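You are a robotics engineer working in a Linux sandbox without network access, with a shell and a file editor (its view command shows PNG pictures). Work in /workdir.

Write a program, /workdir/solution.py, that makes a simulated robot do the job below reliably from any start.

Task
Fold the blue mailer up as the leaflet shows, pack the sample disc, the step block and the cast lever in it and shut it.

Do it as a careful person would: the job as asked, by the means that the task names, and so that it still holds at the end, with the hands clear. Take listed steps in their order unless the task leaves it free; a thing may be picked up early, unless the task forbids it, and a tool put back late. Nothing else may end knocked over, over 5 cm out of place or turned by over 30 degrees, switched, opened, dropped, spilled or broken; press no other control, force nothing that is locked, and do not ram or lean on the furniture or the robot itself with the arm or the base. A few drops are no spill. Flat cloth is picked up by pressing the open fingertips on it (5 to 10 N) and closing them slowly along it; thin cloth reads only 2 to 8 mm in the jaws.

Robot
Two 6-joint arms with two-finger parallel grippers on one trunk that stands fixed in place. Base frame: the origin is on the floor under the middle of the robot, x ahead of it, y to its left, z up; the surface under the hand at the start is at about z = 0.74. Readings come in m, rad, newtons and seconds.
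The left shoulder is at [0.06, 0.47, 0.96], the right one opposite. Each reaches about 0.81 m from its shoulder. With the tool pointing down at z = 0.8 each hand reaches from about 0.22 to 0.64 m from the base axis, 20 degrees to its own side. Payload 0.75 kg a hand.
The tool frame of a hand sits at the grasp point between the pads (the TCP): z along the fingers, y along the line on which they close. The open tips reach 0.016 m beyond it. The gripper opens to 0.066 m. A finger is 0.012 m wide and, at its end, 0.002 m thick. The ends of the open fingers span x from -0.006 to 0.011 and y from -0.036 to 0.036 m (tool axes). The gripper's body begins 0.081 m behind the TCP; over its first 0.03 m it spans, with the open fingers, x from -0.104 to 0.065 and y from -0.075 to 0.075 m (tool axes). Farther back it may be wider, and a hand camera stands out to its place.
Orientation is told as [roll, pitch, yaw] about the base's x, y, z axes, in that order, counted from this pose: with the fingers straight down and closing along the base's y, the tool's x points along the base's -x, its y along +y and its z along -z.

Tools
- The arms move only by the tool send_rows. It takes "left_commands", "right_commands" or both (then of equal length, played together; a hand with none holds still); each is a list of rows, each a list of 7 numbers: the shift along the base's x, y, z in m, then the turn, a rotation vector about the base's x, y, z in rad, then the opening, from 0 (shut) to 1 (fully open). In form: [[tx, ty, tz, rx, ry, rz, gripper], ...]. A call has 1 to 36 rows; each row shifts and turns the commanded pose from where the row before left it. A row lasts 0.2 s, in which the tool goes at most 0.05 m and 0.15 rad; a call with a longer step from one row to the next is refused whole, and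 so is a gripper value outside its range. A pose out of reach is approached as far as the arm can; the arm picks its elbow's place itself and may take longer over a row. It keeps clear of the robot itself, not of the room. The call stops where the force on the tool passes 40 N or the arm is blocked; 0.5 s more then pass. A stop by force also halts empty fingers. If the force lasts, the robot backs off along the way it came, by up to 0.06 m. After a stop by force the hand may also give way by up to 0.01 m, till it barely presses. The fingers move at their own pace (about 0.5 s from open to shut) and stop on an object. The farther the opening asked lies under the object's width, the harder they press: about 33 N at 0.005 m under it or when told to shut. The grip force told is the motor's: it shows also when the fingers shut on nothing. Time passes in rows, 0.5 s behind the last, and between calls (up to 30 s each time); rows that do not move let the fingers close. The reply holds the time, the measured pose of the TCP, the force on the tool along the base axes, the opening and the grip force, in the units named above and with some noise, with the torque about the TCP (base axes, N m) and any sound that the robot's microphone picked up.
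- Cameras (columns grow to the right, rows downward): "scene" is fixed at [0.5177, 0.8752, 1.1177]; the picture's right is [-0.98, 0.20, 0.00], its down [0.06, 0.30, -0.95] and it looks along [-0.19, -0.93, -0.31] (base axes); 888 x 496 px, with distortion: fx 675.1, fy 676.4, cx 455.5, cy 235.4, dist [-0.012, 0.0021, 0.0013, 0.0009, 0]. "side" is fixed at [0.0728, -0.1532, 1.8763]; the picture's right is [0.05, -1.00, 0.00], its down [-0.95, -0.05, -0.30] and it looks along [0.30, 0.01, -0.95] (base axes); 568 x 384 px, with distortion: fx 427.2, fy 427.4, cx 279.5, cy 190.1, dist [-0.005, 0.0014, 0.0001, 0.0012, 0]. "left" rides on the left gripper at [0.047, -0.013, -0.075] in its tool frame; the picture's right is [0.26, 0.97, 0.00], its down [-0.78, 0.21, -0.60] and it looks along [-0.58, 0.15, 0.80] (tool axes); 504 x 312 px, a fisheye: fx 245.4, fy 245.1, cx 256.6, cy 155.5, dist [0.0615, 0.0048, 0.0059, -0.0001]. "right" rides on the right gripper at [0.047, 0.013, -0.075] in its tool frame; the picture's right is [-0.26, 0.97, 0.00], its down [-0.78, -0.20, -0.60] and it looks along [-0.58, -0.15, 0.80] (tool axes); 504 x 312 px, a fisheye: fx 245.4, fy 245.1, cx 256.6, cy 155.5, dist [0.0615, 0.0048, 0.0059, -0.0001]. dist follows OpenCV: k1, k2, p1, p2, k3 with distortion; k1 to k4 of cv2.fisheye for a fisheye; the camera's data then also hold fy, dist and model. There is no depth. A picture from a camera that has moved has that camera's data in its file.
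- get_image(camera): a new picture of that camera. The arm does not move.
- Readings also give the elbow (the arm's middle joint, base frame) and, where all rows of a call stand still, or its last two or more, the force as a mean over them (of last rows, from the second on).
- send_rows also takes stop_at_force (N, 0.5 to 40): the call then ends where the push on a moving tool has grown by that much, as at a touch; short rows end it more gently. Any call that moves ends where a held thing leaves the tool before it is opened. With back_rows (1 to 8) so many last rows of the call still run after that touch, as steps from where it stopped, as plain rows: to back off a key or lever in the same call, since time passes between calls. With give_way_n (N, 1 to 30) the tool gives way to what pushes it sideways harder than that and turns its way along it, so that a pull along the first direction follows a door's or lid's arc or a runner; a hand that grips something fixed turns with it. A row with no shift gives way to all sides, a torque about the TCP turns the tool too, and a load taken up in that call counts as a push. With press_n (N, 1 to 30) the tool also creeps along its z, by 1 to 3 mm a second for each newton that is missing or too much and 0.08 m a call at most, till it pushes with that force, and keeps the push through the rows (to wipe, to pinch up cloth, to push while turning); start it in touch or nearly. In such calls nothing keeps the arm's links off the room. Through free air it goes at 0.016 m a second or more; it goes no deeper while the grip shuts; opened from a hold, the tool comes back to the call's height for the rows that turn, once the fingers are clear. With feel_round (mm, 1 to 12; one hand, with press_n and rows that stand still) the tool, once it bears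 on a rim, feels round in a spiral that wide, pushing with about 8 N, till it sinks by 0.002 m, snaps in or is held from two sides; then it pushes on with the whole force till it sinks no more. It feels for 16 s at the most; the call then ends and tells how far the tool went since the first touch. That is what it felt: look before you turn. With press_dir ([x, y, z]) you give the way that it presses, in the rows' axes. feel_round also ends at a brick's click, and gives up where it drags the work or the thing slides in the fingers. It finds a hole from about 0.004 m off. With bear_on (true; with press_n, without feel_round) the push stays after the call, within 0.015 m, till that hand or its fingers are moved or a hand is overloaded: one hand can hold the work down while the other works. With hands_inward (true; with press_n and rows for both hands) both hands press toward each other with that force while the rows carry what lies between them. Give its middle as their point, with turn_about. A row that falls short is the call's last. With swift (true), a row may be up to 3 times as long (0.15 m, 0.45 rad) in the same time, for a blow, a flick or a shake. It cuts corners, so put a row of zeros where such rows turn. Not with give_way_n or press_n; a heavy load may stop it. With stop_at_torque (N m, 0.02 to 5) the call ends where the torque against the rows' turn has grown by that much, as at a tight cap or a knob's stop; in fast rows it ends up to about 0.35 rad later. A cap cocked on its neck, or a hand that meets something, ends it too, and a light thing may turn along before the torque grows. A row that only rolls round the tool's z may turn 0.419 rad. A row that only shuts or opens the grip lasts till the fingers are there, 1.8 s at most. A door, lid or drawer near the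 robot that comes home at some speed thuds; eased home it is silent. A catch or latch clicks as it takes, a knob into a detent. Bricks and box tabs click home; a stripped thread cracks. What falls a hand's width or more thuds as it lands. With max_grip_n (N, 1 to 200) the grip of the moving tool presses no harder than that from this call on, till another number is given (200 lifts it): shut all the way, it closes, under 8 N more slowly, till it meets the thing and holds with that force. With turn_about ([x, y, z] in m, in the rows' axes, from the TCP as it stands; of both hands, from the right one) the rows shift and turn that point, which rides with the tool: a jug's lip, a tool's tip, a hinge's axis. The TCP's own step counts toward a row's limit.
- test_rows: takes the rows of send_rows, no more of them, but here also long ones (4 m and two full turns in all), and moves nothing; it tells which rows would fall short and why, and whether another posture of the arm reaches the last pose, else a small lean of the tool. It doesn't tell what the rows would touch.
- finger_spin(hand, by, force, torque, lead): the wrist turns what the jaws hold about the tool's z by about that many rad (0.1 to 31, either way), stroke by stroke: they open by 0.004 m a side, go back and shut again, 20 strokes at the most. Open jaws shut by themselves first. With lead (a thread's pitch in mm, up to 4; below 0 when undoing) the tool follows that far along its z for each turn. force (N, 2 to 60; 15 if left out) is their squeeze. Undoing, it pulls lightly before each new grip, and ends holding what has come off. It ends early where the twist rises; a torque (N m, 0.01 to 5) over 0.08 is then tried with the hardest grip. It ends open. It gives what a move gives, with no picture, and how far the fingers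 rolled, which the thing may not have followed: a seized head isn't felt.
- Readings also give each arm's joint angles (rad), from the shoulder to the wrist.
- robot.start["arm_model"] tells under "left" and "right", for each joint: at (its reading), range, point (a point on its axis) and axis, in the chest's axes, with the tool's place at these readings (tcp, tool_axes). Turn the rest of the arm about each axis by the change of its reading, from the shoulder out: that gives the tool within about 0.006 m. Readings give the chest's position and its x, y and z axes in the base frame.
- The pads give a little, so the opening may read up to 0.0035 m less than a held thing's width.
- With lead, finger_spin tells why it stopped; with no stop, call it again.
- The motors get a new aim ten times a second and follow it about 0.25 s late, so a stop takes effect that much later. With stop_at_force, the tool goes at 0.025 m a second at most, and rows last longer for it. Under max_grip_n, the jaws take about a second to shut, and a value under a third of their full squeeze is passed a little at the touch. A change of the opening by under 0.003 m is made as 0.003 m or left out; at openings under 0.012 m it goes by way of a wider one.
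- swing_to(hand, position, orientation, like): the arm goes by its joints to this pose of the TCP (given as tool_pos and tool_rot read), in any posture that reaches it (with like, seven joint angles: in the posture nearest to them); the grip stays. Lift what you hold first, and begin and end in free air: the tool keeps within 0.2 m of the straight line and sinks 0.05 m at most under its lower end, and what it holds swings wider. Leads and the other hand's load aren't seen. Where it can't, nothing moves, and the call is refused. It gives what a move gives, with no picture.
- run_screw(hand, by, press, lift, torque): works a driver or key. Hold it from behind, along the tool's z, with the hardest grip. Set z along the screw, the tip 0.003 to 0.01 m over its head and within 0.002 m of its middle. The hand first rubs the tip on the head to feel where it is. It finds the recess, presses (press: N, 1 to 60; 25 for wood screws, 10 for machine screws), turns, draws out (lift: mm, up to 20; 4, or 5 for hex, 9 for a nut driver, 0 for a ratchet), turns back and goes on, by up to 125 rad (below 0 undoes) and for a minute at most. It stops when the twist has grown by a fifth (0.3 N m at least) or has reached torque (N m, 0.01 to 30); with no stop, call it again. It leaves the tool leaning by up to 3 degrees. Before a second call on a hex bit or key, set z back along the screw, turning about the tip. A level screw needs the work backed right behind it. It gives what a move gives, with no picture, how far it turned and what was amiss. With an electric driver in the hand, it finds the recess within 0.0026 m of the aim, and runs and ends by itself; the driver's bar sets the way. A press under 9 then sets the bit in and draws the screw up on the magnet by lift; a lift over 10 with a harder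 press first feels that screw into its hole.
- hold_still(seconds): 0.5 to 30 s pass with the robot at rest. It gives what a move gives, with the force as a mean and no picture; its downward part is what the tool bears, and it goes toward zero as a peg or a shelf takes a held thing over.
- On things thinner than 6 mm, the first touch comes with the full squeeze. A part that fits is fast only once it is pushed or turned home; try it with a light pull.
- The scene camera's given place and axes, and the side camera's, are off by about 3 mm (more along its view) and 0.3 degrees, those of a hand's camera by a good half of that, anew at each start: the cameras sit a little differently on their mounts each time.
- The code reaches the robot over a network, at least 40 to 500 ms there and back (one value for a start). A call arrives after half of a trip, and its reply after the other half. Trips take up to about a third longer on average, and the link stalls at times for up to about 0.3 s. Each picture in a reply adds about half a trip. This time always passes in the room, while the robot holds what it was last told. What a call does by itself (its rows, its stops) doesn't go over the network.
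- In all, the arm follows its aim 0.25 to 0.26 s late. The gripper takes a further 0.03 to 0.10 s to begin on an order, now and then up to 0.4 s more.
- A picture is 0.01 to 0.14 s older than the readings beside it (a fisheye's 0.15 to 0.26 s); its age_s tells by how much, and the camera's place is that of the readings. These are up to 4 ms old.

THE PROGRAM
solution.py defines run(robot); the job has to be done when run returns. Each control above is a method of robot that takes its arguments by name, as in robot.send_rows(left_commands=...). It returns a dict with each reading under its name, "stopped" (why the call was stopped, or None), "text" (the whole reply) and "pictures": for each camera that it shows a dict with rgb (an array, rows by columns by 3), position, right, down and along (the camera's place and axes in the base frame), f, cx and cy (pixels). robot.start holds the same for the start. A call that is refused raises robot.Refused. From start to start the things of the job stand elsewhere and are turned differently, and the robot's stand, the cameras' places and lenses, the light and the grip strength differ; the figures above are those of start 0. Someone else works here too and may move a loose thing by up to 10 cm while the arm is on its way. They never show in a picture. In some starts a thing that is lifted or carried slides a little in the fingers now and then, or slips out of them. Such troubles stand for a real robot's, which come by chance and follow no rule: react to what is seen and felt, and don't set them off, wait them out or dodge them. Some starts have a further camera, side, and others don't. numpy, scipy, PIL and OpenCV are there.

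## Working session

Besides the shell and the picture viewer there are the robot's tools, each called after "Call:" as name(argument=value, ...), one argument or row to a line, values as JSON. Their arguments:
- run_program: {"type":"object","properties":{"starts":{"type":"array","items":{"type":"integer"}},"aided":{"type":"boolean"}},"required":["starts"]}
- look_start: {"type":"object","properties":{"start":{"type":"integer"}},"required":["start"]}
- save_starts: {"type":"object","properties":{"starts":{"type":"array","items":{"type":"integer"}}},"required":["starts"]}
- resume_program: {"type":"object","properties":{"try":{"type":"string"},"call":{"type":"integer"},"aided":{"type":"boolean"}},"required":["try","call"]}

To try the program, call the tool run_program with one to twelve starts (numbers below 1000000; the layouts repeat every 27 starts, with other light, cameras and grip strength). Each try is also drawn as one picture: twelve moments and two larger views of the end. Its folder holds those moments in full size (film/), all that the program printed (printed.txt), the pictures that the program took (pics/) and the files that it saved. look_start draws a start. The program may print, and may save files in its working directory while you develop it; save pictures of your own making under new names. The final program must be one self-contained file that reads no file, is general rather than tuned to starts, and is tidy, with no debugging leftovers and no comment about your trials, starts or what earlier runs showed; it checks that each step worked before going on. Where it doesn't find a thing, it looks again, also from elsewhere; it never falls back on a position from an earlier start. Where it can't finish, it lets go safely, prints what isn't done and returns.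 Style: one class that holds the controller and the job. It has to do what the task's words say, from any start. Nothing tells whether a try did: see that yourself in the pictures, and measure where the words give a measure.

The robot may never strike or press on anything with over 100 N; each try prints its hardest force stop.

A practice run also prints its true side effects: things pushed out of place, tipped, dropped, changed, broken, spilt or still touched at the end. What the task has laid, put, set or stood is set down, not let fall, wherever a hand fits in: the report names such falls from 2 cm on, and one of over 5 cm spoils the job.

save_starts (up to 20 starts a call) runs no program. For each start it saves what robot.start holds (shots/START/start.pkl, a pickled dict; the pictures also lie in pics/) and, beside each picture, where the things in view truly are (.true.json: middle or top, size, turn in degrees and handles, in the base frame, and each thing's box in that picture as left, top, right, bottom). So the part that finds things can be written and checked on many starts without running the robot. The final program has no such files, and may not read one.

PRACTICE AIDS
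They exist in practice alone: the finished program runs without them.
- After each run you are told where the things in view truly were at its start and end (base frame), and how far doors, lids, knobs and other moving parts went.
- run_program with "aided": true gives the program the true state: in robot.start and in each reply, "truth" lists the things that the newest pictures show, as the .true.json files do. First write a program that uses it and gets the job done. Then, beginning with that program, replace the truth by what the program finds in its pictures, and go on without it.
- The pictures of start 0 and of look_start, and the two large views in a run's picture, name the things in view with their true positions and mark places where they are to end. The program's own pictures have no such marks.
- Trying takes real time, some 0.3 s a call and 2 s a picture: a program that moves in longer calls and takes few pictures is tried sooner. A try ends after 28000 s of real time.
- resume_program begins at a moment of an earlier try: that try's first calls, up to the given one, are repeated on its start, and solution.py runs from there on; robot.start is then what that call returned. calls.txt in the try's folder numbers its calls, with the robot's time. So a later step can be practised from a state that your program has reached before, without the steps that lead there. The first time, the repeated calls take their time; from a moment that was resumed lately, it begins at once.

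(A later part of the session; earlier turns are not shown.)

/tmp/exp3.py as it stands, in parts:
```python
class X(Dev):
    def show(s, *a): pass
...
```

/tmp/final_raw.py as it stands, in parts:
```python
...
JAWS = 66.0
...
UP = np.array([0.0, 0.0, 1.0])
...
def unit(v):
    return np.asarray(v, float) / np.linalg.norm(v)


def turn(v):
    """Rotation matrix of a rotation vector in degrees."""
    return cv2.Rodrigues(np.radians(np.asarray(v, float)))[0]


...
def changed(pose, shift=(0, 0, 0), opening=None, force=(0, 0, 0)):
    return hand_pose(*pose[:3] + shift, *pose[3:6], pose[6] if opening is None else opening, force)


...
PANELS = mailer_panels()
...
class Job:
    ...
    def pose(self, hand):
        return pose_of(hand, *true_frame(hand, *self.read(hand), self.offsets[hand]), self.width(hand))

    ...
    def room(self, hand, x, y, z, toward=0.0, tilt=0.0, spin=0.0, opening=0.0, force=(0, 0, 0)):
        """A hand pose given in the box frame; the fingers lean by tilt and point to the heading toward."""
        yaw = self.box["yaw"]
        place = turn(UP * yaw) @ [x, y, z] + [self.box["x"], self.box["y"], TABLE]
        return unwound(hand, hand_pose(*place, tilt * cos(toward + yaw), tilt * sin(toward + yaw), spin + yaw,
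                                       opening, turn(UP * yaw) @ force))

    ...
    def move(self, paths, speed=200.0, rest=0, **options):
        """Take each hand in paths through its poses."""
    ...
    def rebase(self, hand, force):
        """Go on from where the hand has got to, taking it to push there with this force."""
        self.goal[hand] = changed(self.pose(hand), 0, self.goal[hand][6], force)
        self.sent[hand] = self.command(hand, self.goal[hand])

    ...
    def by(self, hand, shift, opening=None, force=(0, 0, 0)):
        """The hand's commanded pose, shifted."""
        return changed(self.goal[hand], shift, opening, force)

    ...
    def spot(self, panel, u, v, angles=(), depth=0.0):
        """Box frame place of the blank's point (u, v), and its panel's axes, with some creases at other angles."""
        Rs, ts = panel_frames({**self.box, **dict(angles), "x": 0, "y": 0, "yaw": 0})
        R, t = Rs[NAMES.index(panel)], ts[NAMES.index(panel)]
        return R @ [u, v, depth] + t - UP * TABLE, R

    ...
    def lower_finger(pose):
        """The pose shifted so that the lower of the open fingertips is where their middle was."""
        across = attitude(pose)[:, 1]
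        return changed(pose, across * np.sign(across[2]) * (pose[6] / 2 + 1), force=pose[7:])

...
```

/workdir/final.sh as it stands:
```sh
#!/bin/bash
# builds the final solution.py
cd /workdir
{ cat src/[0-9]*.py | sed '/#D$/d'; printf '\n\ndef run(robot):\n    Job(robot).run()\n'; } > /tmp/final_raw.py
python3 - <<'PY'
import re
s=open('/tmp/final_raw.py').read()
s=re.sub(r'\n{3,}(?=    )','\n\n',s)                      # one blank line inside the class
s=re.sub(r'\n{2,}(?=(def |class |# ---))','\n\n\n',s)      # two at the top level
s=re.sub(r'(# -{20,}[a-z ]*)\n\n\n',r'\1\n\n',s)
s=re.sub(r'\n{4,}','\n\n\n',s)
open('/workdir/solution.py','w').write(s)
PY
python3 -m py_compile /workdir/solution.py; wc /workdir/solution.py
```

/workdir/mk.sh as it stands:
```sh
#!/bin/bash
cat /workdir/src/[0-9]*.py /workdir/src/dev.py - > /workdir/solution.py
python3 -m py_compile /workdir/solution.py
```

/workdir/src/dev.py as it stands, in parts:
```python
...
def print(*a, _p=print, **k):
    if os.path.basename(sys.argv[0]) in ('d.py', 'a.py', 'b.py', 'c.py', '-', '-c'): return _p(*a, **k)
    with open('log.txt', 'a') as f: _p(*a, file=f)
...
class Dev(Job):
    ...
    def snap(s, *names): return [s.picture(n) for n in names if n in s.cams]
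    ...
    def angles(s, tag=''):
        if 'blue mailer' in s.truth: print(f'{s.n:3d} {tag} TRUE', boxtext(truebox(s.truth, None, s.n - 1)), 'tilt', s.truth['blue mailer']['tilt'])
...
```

Call:
run_program(
  starts=[5022,5025,5026,5028,5031,5033],
)

```text
start 5022: the program ran to its end; ended at 1180 s after 676 calls; force stops 0; side effects: none; picture: runs/131_start5022/film.png
truly, at the start (base frame, m): blue mailer middle [0.281, 0.065, 0.741], turned -86.0 degrees; sample disc middle [0.59, 0.192, 0.748], turned -117.0 degrees; blue mailer inside top [0.285, 0.065, 0.743], turned -86.0 degrees; step block middle [0.525, 0.305, 0.748], turned -134.0 degrees; cast lever middle [0.506, -0.288, 0.748], turned 172.0 degrees; blue mailer right outer wall middle [0.291, -0.068, 0.741], turned to 0.0 degrees (shut 90.0, open 0.0); blue mailer right wall top middle [0.294, -0.106, 0.741], turned to 0.0 degrees (shut 90.0, open 0.0); blue mailer right front ear middle [0.196, -0.065, 0.741], turned to -0.0 degrees (shut 90.0, open 0.0); blue mailer right back ear middle [0.385, -0.051, 0.741], turned to 0.0 degrees (shut 90.0, open 0.0); blue mailer right inner wall middle [0.297, -0.143, 0.741], turned to 0.0 degrees (shut 90.0, open 0.0); blue mailer left back ear middle [0.366, 0.194, 0.741], turned to 0.0 degrees (shut 90.0, open 0.0); blue mailer left lid wing middle [0.463, 0.191, 0.741], turned to 0.0 degrees (shut 90.0, open 0.0); blue mailer front wall middle [0.186, 0.057, 0.741], turned to 0.0 degrees (shut 90.0, open 0.0); blue mailer back wall middle [0.377, 0.072, 0.741], turned to -0.0 degrees (shut 90.0, open 0.0); blue mailer left inner wall middle [0.266, 0.272, 0.741], turned to 0.0 degrees (shut 90.0, open 0.0); blue mailer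 left wall top middle [0.268, 0.235, 0.741], turned to 0.0 degrees (shut 90.0, open 0.0)
truly, at the end (base frame, m): blue mailer middle [0.331, -0.059, 0.741], turned -76.0 degrees; sample disc middle [0.317, -0.059, 0.751], turned -58.0 degrees; blue mailer inside top [0.335, -0.058, 0.743], turned -76.0 degrees; step block middle [0.324, -0.01, 0.751], turned -165.0 degrees; cast lever middle [0.353, -0.106, 0.751], turned -168.0 degrees; blue mailer right wall top middle [0.355, -0.151, 0.811], turned to 81.2 degrees (shut 90.0, open 0.0); blue mailer right front ear middle [0.322, -0.16, 0.775], turned to 89.6 degrees (shut 90.0, open 0.0); blue mailer right outer wall middle [0.356, -0.154, 0.776], turned to 89.7 degrees (shut 90.0, open 0.0); blue mailer right inner wall middle [0.354, -0.147, 0.778], turned to 98.1 degrees (shut 90.0, open 0.0); blue mailer right lid wing middle [0.353, -0.14, 0.783], turned to 96.9 degrees (shut 90.0, open 0.0); blue mailer right back ear middle [0.387, -0.143, 0.774], turned to 89.6 degrees (shut 90.0, open 0.0); blue mailer lid middle [0.332, -0.059, 0.808], turned to 91.1 degrees (shut 90.0, open 0.0); blue mailer front wall middle [0.271, -0.074, 0.776], turned to 89.3 degrees (shut 90.0, open 0.0); blue mailer tuck flap middle [0.274, -0.073, 0.775], turned to 88.5 degrees (shut 90.0, open 0.0); blue mailer left wall top middle [0.308, 0.033, 0.811], turned to 81.4 degrees (shut 90.0, open 0.0); blue mailer left back ear middle [0.34, 0.042, 0.774], turned to 89.6 degrees (shut 90.0, open 0.0)
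truly, parts that move: blue mailer right outer wall turns from 90 (shut) to 0 (open) degrees: 0 at the start, 0 to 90.3 on the way, 89.7 at the end; blue mailer right wall top turns from 90 (shut) to 0 (open) degrees: 0 at the start, -0.1 to 98.7 on the way, 81.2 at the end; blue mailer right front ear turns from 90 (shut) to 0 (open) degrees: -0 at the start, -71.4 to 155.4 on the way, 89.6 at the end; blue mailer right back ear turns from 90 (shut) to 0 (open) degrees: 0 at the start, -75.6 to 153.4 on the way, 89.6 at the end; blue mailer right inner wall turns from 90 (shut) to 0 (open) degrees: 0 at the start, -0.2 to 109 on the way, 98.1 at the end; blue mailer left back ear turns from 90 (shut) to 0 (open) degrees: 0 at the start, -75.6 to 150.1 on the way, 89.6 at the end; blue mailer left lid wing turns from 90 (shut) to 0 (open) degrees: 0 at the start, 0 to 167.2 on the way, 96.1 at the end; blue mailer front wall turns from 90 (shut) to 0 (open) degrees: 0 at the start, 0 to 159 on the way, 89.3 at the end

start 5025: the program ran to its end; ended at 1342 s after 661 calls; force stops 0; side effects: none; picture: runs/131_start5025/film.png
truly, at the start (base frame, m): blue mailer middle [0.292, 0.071, 0.741], turned -92.0 degrees; sample disc middle [0.448, 0.26, 0.748], turned -125.0 degrees; blue mailer inside top [0.296, 0.071, 0.743], turned -92.0 degrees; step block middle [0.317, 0.346, 0.748], turned 174.0 degrees; cast lever middle [0.554, -0.241, 0.748], turned 75.0 degrees; blue mailer right outer wall middle [0.288, -0.062, 0.741], turned to 0.0 degrees (shut 90.0, open 0.0); blue mailer right wall top middle [0.286, -0.1, 0.741], turned to 0.0 degrees (shut 90.0, open 0.0); blue mailer right front ear middle [0.193, -0.048, 0.741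], turned to -0.0 degrees (shut 90.0, open 0.0); blue mailer right inner wall middle [0.285, -0.137, 0.741], turned to 0.0 degrees (shut 90.0, open 0.0); blue mailer right back ear middle [0.383, -0.055, 0.741], turned to 0.0 degrees (shut 90.0, open 0.0); blue mailer front wall middle [0.196, 0.074, 0.741], turned to 0.0 degrees (shut 90.0, open 0.0); blue mailer back wall middle [0.388, 0.067, 0.741], turned to -0.0 degrees (shut 90.0, open 0.0); blue mailer right lid wing middle [0.479, -0.049, 0.741], turned to 0.0 degrees (shut 90.0, open 0.0); blue mailer lid middle [0.483, 0.064, 0.741], turned to -0.0 degrees (shut 90.0, open 0.0); blue mailer left inner wall middle [0.299, 0.279, 0.741], turned to 0.0 degrees (shut 90.0, open 0.0); blue mailer left back ear middle [0.391, 0.19, 0.741], turned to 0.0 degrees (shut 90.0, open 0.0)
truly, at the end (base frame, m): blue mailer middle [0.329, -0.059, 0.741], turned -77.0 degrees; sample disc middle [0.318, -0.061, 0.751], turned -5.0 degrees; step block middle [0.319, -0.012, 0.751], turned 12.0 degrees; cast lever middle [0.349, -0.107, 0.751], turned 12.0 degrees; blue mailer right wall top middle [0.35, -0.152, 0.811], turned to 80.7 degrees (shut 90.0, open 0.0); blue mailer right front ear middle [0.317, -0.16, 0.775], turned to 89.6 degrees (shut 90.0, open 0.0); blue mailer right outer wall middle [0.351, -0.155, 0.776], turned to 89.7 degrees (shut 90.0, open 0.0); blue mailer right inner wall middle [0.35, -0.148, 0.778], turned to 98.6 degrees (shut 90.0, open 0.0); blue mailer right lid wing middle [0.349, -0.141, 0.783], turned to 97.0 degrees (shut 90.0, open 0.0); blue mailer right back ear middle [0.383, -0.145, 0.774], turned to 89.6 degrees (shut 90.0, open 0.0); blue mailer lid middle [0.329, -0.059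, 0.808], turned to 91.1 degrees (shut 90.0, open 0.0); blue mailer front wall middle [0.269, -0.073, 0.776], turned to 89.3 degrees (shut 90.0, open 0.0); blue mailer tuck flap middle [0.272, -0.072, 0.775], turned to 88.5 degrees (shut 90.0, open 0.0); blue mailer left wall top middle [0.308, 0.034, 0.811], turned to 80.7 degrees (shut 90.0, open 0.0); blue mailer back wall middle [0.389, -0.046, 0.776], turned to 91.1 degrees (shut 90.0, open 0.0); blue mailer left back ear middle [0.34, 0.041, 0.774], turned to 89.6 degrees (shut 90.0, open 0.0)
truly, parts that move: blue mailer right outer wall turns from 90 (shut) to 0 (open) degrees: 0 at the start, -0.1 to 90.3 on the way, 89.7 at the end; blue mailer right wall top turns from 90 (shut) to 0 (open) degrees: 0 at the start, 0 to 98.4 on the way, 80.7 at the end; blue mailer right front ear turns from 90 (shut) to 0 (open) degrees: -0 at the start, -71 to 160.1 on the way, 89.6 at the end; blue mailer right inner wall turns from 90 (shut) to 0 (open) degrees: 0 at the start, -0.1 to 100.7 on the way, 98.6 at the end; blue mailer right back ear turns from 90 (shut) to 0 (open) degrees: 0 at the start, -77.2 to 153.4 on the way, 89.6 at the end; blue mailer front wall turns from 90 (shut) to 0 (open) degrees: 0 at the start, 0 to 158.9 on the way, 89.3 at the end; blue mailer back wall turns from 90 (shut) to 0 (open) degrees: -0 at the start, -0.1 to 161.9 on the way, 91.1 at the end; blue mailer right lid wing turns from 90 (shut) to 0 (open) degrees: 0 at the start, 0 to 167.5 on the way, 97 at the end

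start 5026: the program ran to its end; ended at 1257 s after 712 calls; force stops 0; side effects: none; picture: runs/131_start5026/film.png
truly, at the start (base frame, m): blue mailer middle [0.274, 0.095, 0.741], turned -112.0 degrees; sample disc middle [0.45, 0.246, 0.748], turned -95.0 degrees; blue mailer inside top [0.278, 0.093, 0.743], turned -112.0 degrees; step block middle [0.588, 0.321, 0.748], turned -4.0 degrees; cast lever middle [0.459, -0.178, 0.748], turned 12.0 degrees; blue mailer left inner wall middle [0.351, 0.288, 0.741], turned to 0.0 degrees (shut 90.0, open 0.0); blue mailer left wall top middle [0.337, 0.253, 0.741], turned to 0.0 degrees (shut 90.0, open 0.0); blue mailer left outer wall middle [0.323, 0.218, 0.741], turned to 0.0 degrees (shut 90.0, open 0.0); blue mailer left back ear middle [0.408, 0.174, 0.741], turned to 0.0 degrees (shut 90.0, open 0.0); blue mailer left front ear middle [0.231, 0.243, 0.741], turned to -0.0 degrees (shut 90.0, open 0.0); blue mailer right back ear middle [0.317, -0.054, 0.741], turned to 0.0 degrees (shut 90.0, open 0.0); blue mailer right outer wall middle [0.226, -0.029, 0.741], turned to 0.0 degrees (shut 90.0, open 0.0); blue mailer right wall top middle [0.212, -0.064, 0.741], turned to 0.0 degrees (shut 90.0, open 0.0); blue mailer right inner wall middle [0.198, -0.099, 0.741], turned to 0.0 degrees (shut 90.0, open 0.0); blue mailer left lid wing middle [0.493, 0.129, 0.741], turned to 0.0 degrees (shut 90.0, open 0.0); blue mailer back wall middle [0.364, 0.059, 0.741], turned to -0.0 degrees (shut 90.0, open 0.0)
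truly, at the end (base frame, m): blue mailer middle [0.321, -0.056, 0.741], turned -75.0 degrees; sample disc middle [0.312, -0.058, 0.751], turned -94.0 degrees; step block middle [0.32, -0.01, 0.751], turned -165.0 degrees; cast lever middle [0.348, -0.1, 0.751], turned 16.0 degrees; blue mailer right wall top middle [0.346, -0.148, 0.811], turned to 79.6 degrees (shut 90.0, open 0.0); blue mailer right outer wall middle [0.347, -0.151, 0.776], turned to 89.7 degrees (shut 90.0, open 0.0); blue mailer right inner wall middle [0.345, -0.144, 0.778], turned to 99.7 degrees (shut 90.0, open 0.0); blue mailer right back ear middle [0.378, -0.139, 0.774], turned to 89.6 degrees (shut 90.0, open 0.0); blue mailer lid middle [0.321, -0.056, 0.808], turned to 91.2 degrees (shut 90.0, open 0.0); blue mailer front wall middle [0.261, -0.072, 0.776], turned to 89.3 degrees (shut 90.0, open 0.0); blue mailer tuck flap middle [0.264, -0.071, 0.775], turned to 88.4 degrees (shut 90.0, open 0.0); blue mailer left wall top middle [0.296, 0.036, 0.811], turned to 78.6 degrees (shut 90.0, open 0.0); blue mailer left back ear middle [0.328, 0.045, 0.774], turned to 89.6 degrees (shut 90.0, open 0.0); blue mailer back wall middle [0.379, -0.04, 0.776], turned to 91.0 degrees (shut 90.0, open 0.0); blue mailer left outer wall middle [0.295, 0.039, 0.776], turned to 89.7 degrees (shut 90.0, open 0.0); blue mailer left inner wall middle [0.297, 0.032, 0.778], turned to 100.7 degrees (shut 90.0, open 0.0)
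truly, parts that move: blue mailer left inner wall turns from 90 (shut) to 0 (open) degrees: 0 at the start, -0.1 to 110.6 on the way, 100.7 at the end; blue mailer left wall top turns from 90 (shut) to 0 (open) degrees: 0 at the start, -0.1 to 98.5 on the way, 78.6 at the end; blue mailer left outer wall turns from 90 (shut) to 0 (open) degrees: 0 at the start, 0 to 90.3 on the way, 89.7 at the end; blue mailer left back ear turns from 90 (shut) to 0 (open) degrees: 0 at the start, -75.9 to 153.8 on the way, 89.6 at the end; blue mailer left front ear turns from 90 (shut) to 0 (open) degrees: -0 at the start, -74.2 to 168.6 on the way, 89.6 at the end; blue mailer right back ear turns from 90 (shut) to 0 (open) degrees: 0 at the start, -75.9 to 153.4 on the way, 89.6 at the end; blue mailer right outer wall turns from 90 (shut) to 0 (open) degrees: 0 at the start, 0 to 90.3 on the way, 89.7 at the end; blue mailer right wall top turns from 90 (shut) to 0 (open) degrees: 0 at the start, 0 to 98.4 on the way, 79.6 at the end

start 5028: the program ran to its end; ended at 1410 s after 691 calls; force stops 0; side effects: none; picture: runs/131_start5028/film.png
truly, at the start (base frame, m): blue mailer middle [0.276, 0.041, 0.741], turned -61.0 degrees; sample disc middle [0.478, 0.322, 0.748], turned 89.0 degrees; blue mailer inside top [0.279, 0.043, 0.743], turned -61.0 degrees; step block middle [0.305, 0.344, 0.748], turned 70.0 degrees; cast lever middle [0.444, -0.276, 0.748], turned 102.0 degrees; blue mailer right outer wall middle [0.341, -0.075, 0.741], turned to 0.0 degrees (shut 90.0, open 0.0); blue mailer right wall top middle [0.359, -0.108, 0.741], turned to 0.0 degrees (shut 90.0, open 0.0); blue mailer right back ear middle [0.418, -0.02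, 0.741], turned to 0.0 degrees (shut 90.0, open 0.0); blue mailer right inner wall middle [0.377, -0.141, 0.741], turned to 0.0 degrees (shut 90.0, open 0.0); blue mailer right front ear middle [0.253, -0.112, 0.741], turned to -0.0 degrees (shut 90.0, open 0.0); blue mailer left lid wing middle [0.387, 0.232, 0.741], turned to 0.0 degrees (shut 90.0, open 0.0); blue mailer back wall middle [0.36, 0.088, 0.741], turned to -0.0 degrees (shut 90.0, open 0.0); blue mailer front wall middle [0.192, -0.006, 0.741], turned to 0.0 degrees (shut 90.0, open 0.0); blue mailer tuck flap middle [0.521, 0.178, 0.741], turned to -0.0 degrees (shut 90.0, open 0.0); blue mailer right lid wing middle [0.497, 0.036, 0.741], turned to 0.0 degrees (shut 90.0, open 0.0); blue mailer lid middle [0.442, 0.134, 0.741], turned to -0.0 degrees (shut 90.0, open 0.0)
truly, at the end (base frame, m): blue mailer middle [0.323, -0.059, 0.741], turned -77.0 degrees; sample disc middle [0.31, -0.061, 0.751], turned 99.0 degrees; blue mailer inside top [0.327, -0.059, 0.743], turned -77.0 degrees; step block middle [0.321, -0.012, 0.751], turned -168.0 degrees; cast lever middle [0.342, -0.109, 0.751], turned -167.0 degrees; blue mailer right wall top middle [0.344, -0.152, 0.811], turned to 80.7 degrees (shut 90.0, open 0.0); blue mailer right front ear middle [0.31, -0.16, 0.775], turned to 89.6 degrees (shut 90.0, open 0.0); blue mailer right outer wall middle [0.344, -0.156, 0.776], turned to 89.7 degrees (shut 90.0, open 0.0); blue mailer right inner wall middle [0.343, -0.149, 0.778], turned to 98.6 degrees (shut 90.0, open 0.0); blue mailer right back ear middle [0.376, -0.145, 0.774], turned to 89.6 degrees (shut 90.0, open 0.0); blue mailer lid middle [0.323, -0.059, 0.808], turned to 91.2 degrees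 (shut 90.0, open 0.0); blue mailer front wall middle [0.262, -0.073, 0.776], turned to 89.4 degrees (shut 90.0, open 0.0); blue mailer tuck flap middle [0.265, -0.072, 0.775], turned to 88.4 degrees (shut 90.0, open 0.0); blue mailer left wall top middle [0.302, 0.033, 0.811], turned to 81.4 degrees (shut 90.0, open 0.0); blue mailer left back ear middle [0.335, 0.041, 0.774], turned to 89.6 degrees (shut 90.0, open 0.0); blue mailer left outer wall middle [0.301, 0.037, 0.776], turned to 89.7 degrees (shut 90.0, open 0.0)
truly, parts that move: blue mailer right outer wall turns from 90 (shut) to 0 (open) degrees: 0 at the start, 0 to 90.3 on the way, 89.7 at the end; blue mailer right wall top turns from 90 (shut) to 0 (open) degrees: 0 at the start, 0 to 98.6 on the way, 80.7 at the end; blue mailer right back ear turns from 90 (shut) to 0 (open) degrees: 0 at the start, -76 to 153.4 on the way, 89.6 at the end; blue mailer right inner wall turns from 90 (shut) to 0 (open) degrees: 0 at the start, -0.1 to 108.1 on the way, 98.6 at the end; blue mailer right front ear turns from 90 (shut) to 0 (open) degrees: -0 at the start, -72.5 to 158.4 on the way, 89.6 at the end; blue mailer left lid wing turns from 90 (shut) to 0 (open) degrees: 0 at the start, 0 to 167 on the way, 96.7 at the end; blue mailer back wall turns from 90 (shut) to 0 (open) degrees: -0 at the start, -0 to 161.6 on the way, 91 at the end; blue mailer front wall turns from 90 (shut) to 0 (open) degrees: 0 at the start, 0 to 159.4 on the way, 89.4 at the end

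start 5031: the program ran to its end; ended at 1470 s after 752 calls; force stops 1, the hardest at 40 N; side effects: none; picture: runs/131_start5031/film.png
truly, at the start (base frame, m): blue mailer middle [0.341, 0.126, 0.741], turned -117.0 degrees; sample disc middle [0.515, 0.252, 0.748], turned 23.0 degrees; blue mailer inside top [0.344, 0.125, 0.743], turned -117.0 degrees; step block middle [0.62, 0.25, 0.748], turned 154.0 degrees; cast lever middle [0.48, -0.261, 0.748], turned 33.0 degrees; blue mailer left outer wall middle [0.402, 0.245, 0.741], turned to 0.0 degrees (shut 90.0, open 0.0); blue mailer left front ear middle [0.313, 0.279, 0.741], turned to -0.0 degrees (shut 90.0, open 0.0); blue mailer left wall top middle [0.419, 0.278, 0.741], turned to 0.0 degrees (shut 90.0, open 0.0); blue mailer front wall middle [0.256, 0.17, 0.741], turned to 0.0 degrees (shut 90.0, open 0.0); blue mailer left inner wall middle [0.436, 0.311, 0.741], turned to 0.0 degrees (shut 90.0, open 0.0); blue mailer left back ear middle [0.481, 0.192, 0.741], turned to 0.0 degrees (shut 90.0, open 0.0); blue mailer right back ear middle [0.368, -0.026, 0.741], turned to 0.0 degrees (shut 90.0, open 0.0); blue mailer right wall top middle [0.262, -0.025, 0.741], turned to 0.0 degrees (shut 90.0, open 0.0); blue mailer back wall middle [0.426, 0.082, 0.741], turned to -0.0 degrees (shut 90.0, open 0.0); blue mailer right outer wall middle [0.28, 0.008, 0.741], turned to 0.0 degrees (shut 90.0, open 0.0); blue mailer right inner wall middle [0.245, -0.058, 0.741], turned to 0.0 degrees (shut 90.0, open 0.0)
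truly, at the end (base frame, m): blue mailer middle [0.336, -0.056, 0.741], turned -77.0 degrees; sample disc middle [0.322, -0.057, 0.751], turned -66.0 degrees; blue mailer inside top [0.34, -0.055, 0.743], turned -77.0 degrees; step block middle [0.333, -0.005, 0.751], turned 13.0 degrees; cast lever middle [0.353, -0.102, 0.751], turned -170.0 degrees; blue mailer right wall top middle [0.358, -0.148, 0.811], turned to 80.4 degrees (shut 90.0, open 0.0); blue mailer right front ear middle [0.325, -0.156, 0.775], turned to 89.6 degrees (shut 90.0, open 0.0); blue mailer right outer wall middle [0.359, -0.152, 0.776], turned to 89.7 degrees (shut 90.0, open 0.0); blue mailer right inner wall middle [0.357, -0.145, 0.778], turned to 98.9 degrees (shut 90.0, open 0.0); blue mailer right lid wing middle [0.356, -0.137, 0.783], turned to 97.4 degrees (shut 90.0, open 0.0); blue mailer right back ear middle [0.39, -0.141, 0.774], turned to 89.6 degrees (shut 90.0, open 0.0); blue mailer lid middle [0.337, -0.056, 0.808], turned to 91.1 degrees (shut 90.0, open 0.0); blue mailer front wall middle [0.276, -0.07, 0.776], turned to 89.3 degrees (shut 90.0, open 0.0); blue mailer tuck flap middle [0.279, -0.069, 0.775], turned to 88.5 degrees (shut 90.0, open 0.0); blue mailer left wall top middle [0.315, 0.037, 0.811], turned to 81.0 degrees (shut 90.0, open 0.0); blue mailer left back ear middle [0.347, 0.045, 0.774], turned to 89.6 degrees (shut 90.0, open 0.0)
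truly, parts that move: blue mailer left outer wall turns from 90 (shut) to 0 (open) degrees: 0 at the start, 0 to 90.3 on the way, 89.7 at the end; blue mailer left front ear turns from 90 (shut) to 0 (open) degrees: -0 at the start, -77.2 to 159.1 on the way, 89.6 at the end; blue mailer left wall top turns from 90 (shut) to 0 (open) degrees: 0 at the start, -0.1 to 98.5 on the way, 81 at the end; blue mailer front wall turns from 90 (shut) to 0 (open) degrees: 0 at the start, 0 to 160.8 on the way, 89.3 at the end; blue mailer left inner wall turns from 90 (shut) to 0 (open) degrees: 0 at the start, -0.1 to 111.5 on the way, 98.3 at the end; blue mailer left back ear turns from 90 (shut) to 0 (open) degrees: 0 at the start, -76.9 to 148.1 on the way, 89.6 at the end; blue mailer right back ear turns from 90 (shut) to 0 (open) degrees: 0 at the start, -76.9 to 161.6 on the way, 89.6 at the end; blue mailer right wall top turns from 90 (shut) to 0 (open) degrees: 0 at the start, 0 to 98.5 on the way, 80.4 at the end
raising the front wall: stopped in row 6 (left hand): the force on the tool passed its limit at 40 N (the readings are from after the stop); the commanded pose is now the measured one

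start 5033: the program ran to its end; ended at 1515 s after 707 calls; force stops 0; side effects: none; picture: runs/131_start5033/film.png
truly, at the start (base frame, m): blue mailer middle [0.297, 0.047, 0.741], turned -89.0 degrees; sample disc middle [0.441, 0.199, 0.748], turned 125.0 degrees; blue mailer inside top [0.301, 0.047, 0.743], turned -89.0 degrees; step block middle [0.381, 0.359, 0.748], turned 95.0 degrees; cast lever middle [0.411, -0.307, 0.748], turned -169.0 degrees; blue mailer right back ear middle [0.394, -0.074, 0.741], turned to 0.0 degrees (shut 90.0, open 0.0); blue mailer right outer wall middle [0.299, -0.086, 0.741], turned to -0.0 degrees (shut 90.0, open 0.0); blue mailer right wall top middle [0.3, -0.124, 0.741], turned to 0.0 degrees (shut 90.0, open 0.0); blue mailer right inner wall middle [0.3, -0.161, 0.741], turned to 0.0 degrees (shut 90.0, open 0.0); blue mailer back wall middle [0.394, 0.048, 0.741], turned to 0.0 degrees (shut 90.0, open 0.0); blue mailer right front ear middle [0.204, -0.077, 0.741], turned to -0.0 degrees (shut 90.0, open 0.0); blue mailer right lid wing middle [0.49, -0.064, 0.742], turned to 0.0 degrees (shut 90.0, open 0.0); blue mailer lid middle [0.488, 0.049, 0.742], turned to 0.0 degrees (shut 90.0, open 0.0); blue mailer front wall middle [0.202, 0.046, 0.741], turned to 0.0 degrees (shut 90.0, open 0.0); blue mailer left back ear middle [0.391, 0.171, 0.741], turned to 0.0 degrees (shut 90.0, open 0.0); blue mailer left wall top middle [0.295, 0.218, 0.742], turned to 0.0 degrees (shut 90.0, open 0.0)
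truly, at the end (base frame, m): blue mailer middle [0.331, -0.056, 0.741], turned -75.0 degrees; sample disc middle [0.312, -0.059, 0.751], turned -68.0 degrees; blue mailer inside top [0.335, -0.055, 0.743], turned -75.0 degrees; step block middle [0.327, -0.01, 0.751], turned -165.0 degrees; cast lever middle [0.35, -0.105, 0.751], turned 16.0 degrees; blue mailer right wall top middle [0.356, -0.148, 0.811], turned to 80.1 degrees (shut 90.0, open 0.0); blue mailer right outer wall middle [0.357, -0.151, 0.776], turned to 89.7 degrees (shut 90.0, open 0.0); blue mailer right inner wall middle [0.355, -0.144, 0.778], turned to 99.2 degrees (shut 90.0, open 0.0); blue mailer right lid wing middle [0.354, -0.137, 0.783], turned to 97.2 degrees (shut 90.0, open 0.0); blue mailer right back ear middle [0.388, -0.139, 0.774], turned to 89.6 degrees (shut 90.0, open 0.0); blue mailer lid middle [0.332, -0.056, 0.808], turned to 91.1 degrees (shut 90.0, open 0.0); blue mailer front wall middle [0.272, -0.072, 0.776], turned to 89.3 degrees (shut 90.0, open 0.0); blue mailer tuck flap middle [0.275, -0.072, 0.775], turned to 88.5 degrees (shut 90.0, open 0.0); blue mailer left wall top middle [0.306, 0.036, 0.811], turned to 82.1 degrees (shut 90.0, open 0.0); blue mailer left back ear middle [0.338, 0.044, 0.774], turned to 89.6 degrees (shut 90.0, open 0.0); blue mailer back wall middle [0.39, -0.04, 0.776], turned to 91.1 degrees (shut 90.0, open 0.0)
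truly, parts that move: blue mailer right back ear turns from 90 (shut) to 0 (open) degrees: 0 at the start, -77 to 146.7 on the way, 89.6 at the end; blue mailer right outer wall turns from 90 (shut) to 0 (open) degrees: -0 at the start, -0.1 to 90.3 on the way, 89.7 at the end; blue mailer right wall top turns from 90 (shut) to 0 (open) degrees: 0 at the start, 0 to 98.6 on the way, 80.1 at the end; blue mailer right inner wall turns from 90 (shut) to 0 (open) degrees: 0 at the start, -0.1 to 110.6 on the way, 99.2 at the end; blue mailer back wall turns from 90 (shut) to 0 (open) degrees: 0 at the start, 0 to 161.9 on the way, 91.1 at the end; blue mailer right front ear turns from 90 (shut) to 0 (open) degrees: -0 at the start, -62.6 to 155.9 on the way, 89.6 at the end; blue mailer right lid wing turns from 90 (shut) to 0 (open) degrees: 0 at the start, 0 to 167.5 on the way, 97.2 at the end; blue mailer lid turns from 90 (shut) to 0 (open) degrees: 0 at the start, -47.5 to 91.1 on the way, 91.1 at the end
```

```bash
cd /workdir && python3 - <<'EOF'
for r in ['131_start5031']:
    L=[l.split() for l in open(f'/workdir/runs/{r}/calls.txt')]
    t0=0; out=[]
    for n,t,_,name in L[:300]:
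        out.append(('I' if name=='get_image' else 'H' if name=='hold_still' else f'{n}:{float(t)-t0:.1f}')); t0=float(t)
    print(' '.join(out[140:290]))
EOF
```

```text
141:2.3 142:3.9 143:1.1 144:1.0 I I I 148:5.0 149:1.2 150:1.7 151:3.3 152:2.2 153:3.7 154:1.2 155:1.0 I I I 159:5.2 160:1.0 161:1.1 162:1.5 163:5.0 164:2.1 165:3.8 166:1.0 167:1.1 I I I 171:4.9 172:1.1 173:1.1 174:1.5 175:3.3 176:2.1 177:3.8 178:1.0 179:1.1 I I I 183:6.0 184:1.0 185:1.1 186:1.1 187:1.0 188:1.1 189:1.0 190:1.1 191:1.1 192:1.6 193:1.5 I I I 197:2.1 198:1.4 199:5.4 200:1.0 201:1.1 202:1.1 203:1.0 204:1.1 205:1.0 206:1.9 207:2.1 208:1.6 209:1.3 210:2.0 211:5.0 212:1.1 213:1.0 214:1.3 I I I 218:1.9 219:1.1 220:1.1 I I I 224:6.0 225:1.1 226:1.0 227:1.1 228:1.0 229:1.1 230:1.1 231:1.0 232:1.1 233:1.4 234:1.5 I I I 238:2.3 239:1.5 240:5.3 241:1.1 242:1.0 243:1.1 244:1.0 245:1.1 246:1.1 247:1.0 248:1.9 249:3.9 250:1.8 251:1.5 252:4.7 253:1.0 I I I 257:2.0 258:1.5 259:1.0 260:1.1 261:1.1 262:1.0 263:1.1 264:1.1 265:1.6 266:1.5 267:1.5 268:1.4 I I I 272:6.3 273:1.1 274:1.0 275:1.5 276:2.7 277:3.1 278:1.0 H 280:3.1 281:1.3 282:2.1 283:5.2 284:1.1 285:1.0 I I I 289:2.2 290:1.1
```

```bash
cd /workdir && cat > /tmp/e2.py <<'EOF'
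def run(robot):
    self=j=Dev(robot,("130_start4022",152))
    crease, inward = self.spot("front", -61.5, 25)[0], turn(UP * self.box["yaw"])[:, 0]
    def at(share, beyond=0.0, thrust=0.0):
        point = self.spot("front", -130.7 - beyond, 25, {"front": 54 * share})[0]
        along = unit(crease - point)
        lift = (thrust > 0) * min(1.0, 0.3 + 3 * share) * 300 / np.linalg.norm(crease - point)
        force = thrust * along + lift * np.cross(along, PANELS["front"].axis)
        return self.lower_finger(self.room("right", *point, 0, 35 - 8 * share, -90, JAWS, force))
    try:
        self.rebase("right", -self.force("right"))
        slip = self.goal["right"][:3] - at(0)[:3]
        arc = [at(share, -1, THRUST) for share in np.linspace(0, 1, 12) ** 1.3]
        arc = [changed(pose, slip, force=pose[7:]) for pose in arc]
        paths={"right": [self.by("right", 0, force=THRUST * inward - 5 * UP), *arc]}
        if BRACE: paths["left"]=[self.by("left", 0, force=self.goal["left"][7:] - BRACE * inward)]
        j.show('left')
        self.move(paths, speed=100)
        j.show('right'); j.show('left'); j.snap('right'); j.angles()
    except Exception:
        import traceback; print(traceback.format_exc()[-200:]); j.show('right'); j.show('left'); j.snap('right'); j.angles()
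EOF
(echo "THRUST=15; BRACE=0"; cat /tmp/e2.py) | ./mk.sh
```

```text
(no output)
```

Call:
resume_program(
  try="130_start4022",
  call=152,
  aided=true,
)

```text
start 4022: the program ran to its end; ended at 256 s after 2 calls; force stops 0; side effects: labbox is still touched; labbox front is still touched; picture: runs/132_start4022/film.png
truly, at the start (base frame, m): blue mailer middle [0.271, 0.004, 0.741], turned -118.0 degrees; sample disc middle [0.327, 0.5, 0.748], turned 8.0 degrees; blue mailer inside top [0.275, 0.002, 0.743], turned -118.0 degrees; step block middle [0.286, 0.349, 0.748], turned 108.0 degrees; cast lever middle [0.459, -0.256, 0.748], turned -167.0 degrees; blue mailer back wall middle [0.356, -0.041, 0.741], turned to -0.0 degrees (shut 90.0, open 0.0); blue mailer lid middle [0.44, -0.085, 0.741], turned to -0.0 degrees (shut 90.0, open 0.0); blue mailer right back ear middle [0.298, -0.148, 0.741], turned to 0.0 degrees (shut 90.0, open 0.0); blue mailer right lid wing middle [0.387, -0.185, 0.741], turned to 0.0 degrees (shut 90.0, open 0.0); blue mailer left back ear middle [0.412, 0.069, 0.741], turned to 0.0 degrees (shut 90.0, open 0.0); blue mailer right outer wall middle [0.209, -0.113, 0.741], turned to 0.0 degrees (shut 90.0, open 0.0); blue mailer left lid wing middle [0.493, 0.015, 0.741], turned to 0.0 degrees (shut 90.0, open 0.0); blue mailer left outer wall middle [0.333, 0.122, 0.741], turned to 0.0 degrees (shut 90.0, open 0.0); blue mailer right wall top middle [0.191, -0.147, 0.741], turned to 0.0 degrees (shut 90.0, open 0.0); blue mailer front wall middle [0.186, 0.049, 0.741], turned to 0.0 degrees (shut 90.0, open 0.0); blue mailer tuck flap middle [0.52, -0.127, 0.741], turned to -0.0 degrees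 (shut 90.0, open 0.0)
truly, at the end (base frame, m): blue mailer middle [0.37, 0.04, 0.741], turned -11.0 degrees; sample disc middle [0.327, 0.5, 0.748], turned 8.0 degrees; blue mailer inside top [0.371, 0.044, 0.743], turned -11.0 degrees; step block middle [0.429, 0.436, 0.748], turned 178.0 degrees; cast lever middle [0.423, -0.442, 0.748], turned 178.0 degrees; blue mailer front wall middle [0.354, -0.044, 0.766], turned to 45.5 degrees (shut 90.0, open 0.0); blue mailer back wall middle [0.388, 0.135, 0.741], turned to 0.0 degrees (shut 90.0, open 0.0); blue mailer left front ear middle [0.234, -0.021, 0.765], turned to 0.2 degrees (shut 90.0, open 0.0); blue mailer left outer wall middle [0.239, 0.065, 0.742], turned to 0.4 degrees (shut 90.0, open 0.0); blue mailer left back ear middle [0.267, 0.156, 0.742], turned to 0.2 degrees (shut 90.0, open 0.0); blue mailer left wall top middle [0.202, 0.072, 0.742], turned to 0.1 degrees (shut 90.0, open 0.0); blue mailer right outer wall middle [0.501, 0.015, 0.742], turned to 0.1 degrees (shut 90.0, open 0.0); blue mailer right front ear middle [0.475, -0.066, 0.765], turned to 0.2 degrees (shut 90.0, open 0.0); blue mailer right back ear middle [0.508, 0.11, 0.742], turned to 0.3 degrees (shut 90.0, open 0.0); blue mailer left inner wall middle [0.165, 0.079, 0.742], turned to -0.0 degrees (shut 90.0, open 0.0); blue mailer lid middle [0.405, 0.227, 0.742], turned to -0.0 degrees (shut 90.0, open 0.0)
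truly, parts that move: blue mailer back wall turns from 90 (shut) to 0 (open) degrees: -0 at the start, -0 to -0 on the way, 0 at the end; blue mailer lid turns from 90 (shut) to 0 (open) degrees: -0 at the start, -0 to 0.1 on the way, -0 at the end; blue mailer right back ear turns from 90 (shut) to 0 (open) degrees: 0 at the start, 0 to 0.3 on the way, 0.3 at the end; blue mailer right lid wing turns from 90 (shut) to 0 (open) degrees: 0 at the start, 0 to 0.2 on the way, 0.2 at the end; blue mailer left back ear turns from 90 (shut) to 0 (open) degrees: 0 at the start, 0 to 0.2 on the way, 0.2 at the end; blue mailer right outer wall turns from 90 (shut) to 0 (open) degrees: 0 at the start, 0 to 0.1 on the way, 0.1 at the end; blue mailer left lid wing turns from 90 (shut) to 0 (open) degrees: 0 at the start, 0 to 0.1 on the way, 0.1 at the end; blue mailer left outer wall turns from 90 (shut) to 0 (open) degrees: 0 at the start, 0 to 0.4 on the way, 0.4 at the end
```

```bash
cd /workdir && cat runs/132_start4022/log.txt | cut -c1-250
```

```text
resumed; hands differ by [-0.2 -0.1 -0. ] [ 0.1  0.1 -0.2]
152  l at [-5.6 28.1  2. ] err [ 1.1 -0.5 -0.1] F [ -5.5  -5.  -19.9] w 0.0
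153  r at [-73.   32.   67.6] err [-2.5 -2.1 -5.2] F [13.6 -2.2 -7.8] w 65.9
153  l at [-2.7 25.2  1.9] err [ 4.  -3.3 -0.2] F [ -4.3  -2.4 -18.5] w 0.0
154  TRUE (370,40,79.0) front=46 tilt 0
```

```bash
cd /workdir && (echo "THRUST=10; BRACE=5"; cat /tmp/e2.py) | ./mk.sh
```

```text
(no output)
```

Call:
resume_program(
  try="130_start4022",
  call=152,
  aided=true,
)

```text
start 4022: the program ran to its end; ended at 256 s after 2 calls; force stops 0; side effects: labbox is still touched; picture: runs/133_start4022/film.png
truly, at the start (base frame, m): blue mailer middle [0.271, 0.004, 0.741], turned -118.0 degrees; sample disc middle [0.327, 0.5, 0.748], turned 8.0 degrees; blue mailer inside top [0.275, 0.002, 0.743], turned -118.0 degrees; step block middle [0.286, 0.349, 0.748], turned 108.0 degrees; cast lever middle [0.459, -0.256, 0.748], turned -167.0 degrees; blue mailer back wall middle [0.356, -0.041, 0.741], turned to -0.0 degrees (shut 90.0, open 0.0); blue mailer lid middle [0.44, -0.085, 0.741], turned to -0.0 degrees (shut 90.0, open 0.0); blue mailer right back ear middle [0.298, -0.148, 0.741], turned to 0.0 degrees (shut 90.0, open 0.0); blue mailer right lid wing middle [0.387, -0.185, 0.741], turned to 0.0 degrees (shut 90.0, open 0.0); blue mailer left back ear middle [0.412, 0.069, 0.741], turned to 0.0 degrees (shut 90.0, open 0.0); blue mailer right outer wall middle [0.209, -0.113, 0.741], turned to 0.0 degrees (shut 90.0, open 0.0); blue mailer left lid wing middle [0.493, 0.015, 0.741], turned to 0.0 degrees (shut 90.0, open 0.0); blue mailer left outer wall middle [0.333, 0.122, 0.741], turned to 0.0 degrees (shut 90.0, open 0.0); blue mailer right wall top middle [0.191, -0.147, 0.741], turned to 0.0 degrees (shut 90.0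, open 0.0); blue mailer front wall middle [0.186, 0.049, 0.741], turned to 0.0 degrees (shut 90.0, open 0.0); blue mailer tuck flap middle [0.52, -0.127, 0.741], turned to -0.0 degrees (shut 90.0, open 0.0)
truly, at the end (base frame, m): blue mailer middle [0.367, 0.036, 0.741], turned -10.0 degrees; sample disc middle [0.327, 0.5, 0.748], turned 8.0 degrees; blue mailer inside top [0.367, 0.04, 0.743], turned -10.0 degrees; step block middle [0.429, 0.436, 0.748], turned 178.0 degrees; cast lever middle [0.423, -0.442, 0.748], turned 178.0 degrees; blue mailer front wall middle [0.35, -0.058, 0.742], turned to 0.1 degrees (shut 90.0, open 0.0); blue mailer back wall middle [0.384, 0.131, 0.742], turned to 0.0 degrees (shut 90.0, open 0.0); blue mailer left outer wall middle [0.236, 0.06, 0.741], turned to 0.0 degrees (shut 90.0, open 0.0); blue mailer left front ear middle [0.229, -0.036, 0.742], turned to 0.1 degrees (shut 90.0, open 0.0); blue mailer left back ear middle [0.263, 0.151, 0.742], turned to 0.1 degrees (shut 90.0, open 0.0); blue mailer left wall top middle [0.198, 0.066, 0.742], turned to 0.2 degrees (shut 90.0, open 0.0); blue mailer right outer wall middle [0.498, 0.013, 0.742], turned to 0.1 degrees (shut 90.0, open 0.0); blue mailer right back ear middle [0.504, 0.108, 0.742], turned to 0.2 degrees (shut 90.0, open 0.0); blue mailer right front ear middle [0.471, -0.079, 0.742], turned to 0.0 degrees (shut 90.0, open 0.0); blue mailer left inner wall middle [0.162, 0.073, 0.742], turned to -0.0 degrees (shut 90.0, open 0.0); blue mailer lid middle [0.4, 0.224, 0.742], turned to -0.0 degrees (shut 90.0, open 0.0)
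truly, parts that move: blue mailer back wall turns from 90 (shut) to 0 (open) degrees: -0 at the start, -0 to -0 on the way, 0 at the end; blue mailer lid turns from 90 (shut) to 0 (open) degrees: -0 at the start, -0 to -0 on the way, -0 at the end; blue mailer right back ear turns from 90 (shut) to 0 (open) degrees: 0 at the start, 0 to 0.2 on the way, 0.2 at the end; blue mailer right lid wing turns from 90 (shut) to 0 (open) degrees: 0 at the start, 0 to 0 on the way, 0 at the end; blue mailer left back ear turns from 90 (shut) to 0 (open) degrees: 0 at the start, 0 to 0.1 on the way, 0.1 at the end; blue mailer right outer wall turns from 90 (shut) to 0 (open) degrees: 0 at the start, 0 to 0.1 on the way, 0.1 at the end; blue mailer left lid wing turns from 90 (shut) to 0 (open) degrees: 0 at the start, 0 to 0 on the way, 0 at the end; blue mailer left outer wall turns from 90 (shut) to 0 (open) degrees: 0 at the start, 0 to 0 on the way, 0 at the end
```

```bash
cd /workdir && cat runs/133_start4022/log.txt | cut -c1-250
```

```text
resumed; hands differ by [-0.2 -0.1 -0. ] [ 0.1  0.1 -0.2]
152  l at [-5.6 28.1  2. ] err [ 1.1 -0.5 -0.1] F [ -5.5  -5.  -19.9] w 0.0
153  r at [-63.4  41.   72.3] err [ 7.1  6.9 -0.4] F [ 2.9 -1.3 -0.3] w 65.9
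153  l at [-5.9 27.9  2.1] err [ 0.8 -0.7  0. ] F [ -6.3  -3.  -16.1] w 0.0
154  TRUE (367,36,80.0)  tilt 0
```

```bash
cd /workdir && ./final.sh && cmp solution.py /tmp/final_v4.py && echo same
```

```text
 1592  9925 81515 /workdir/solution.py
same
```

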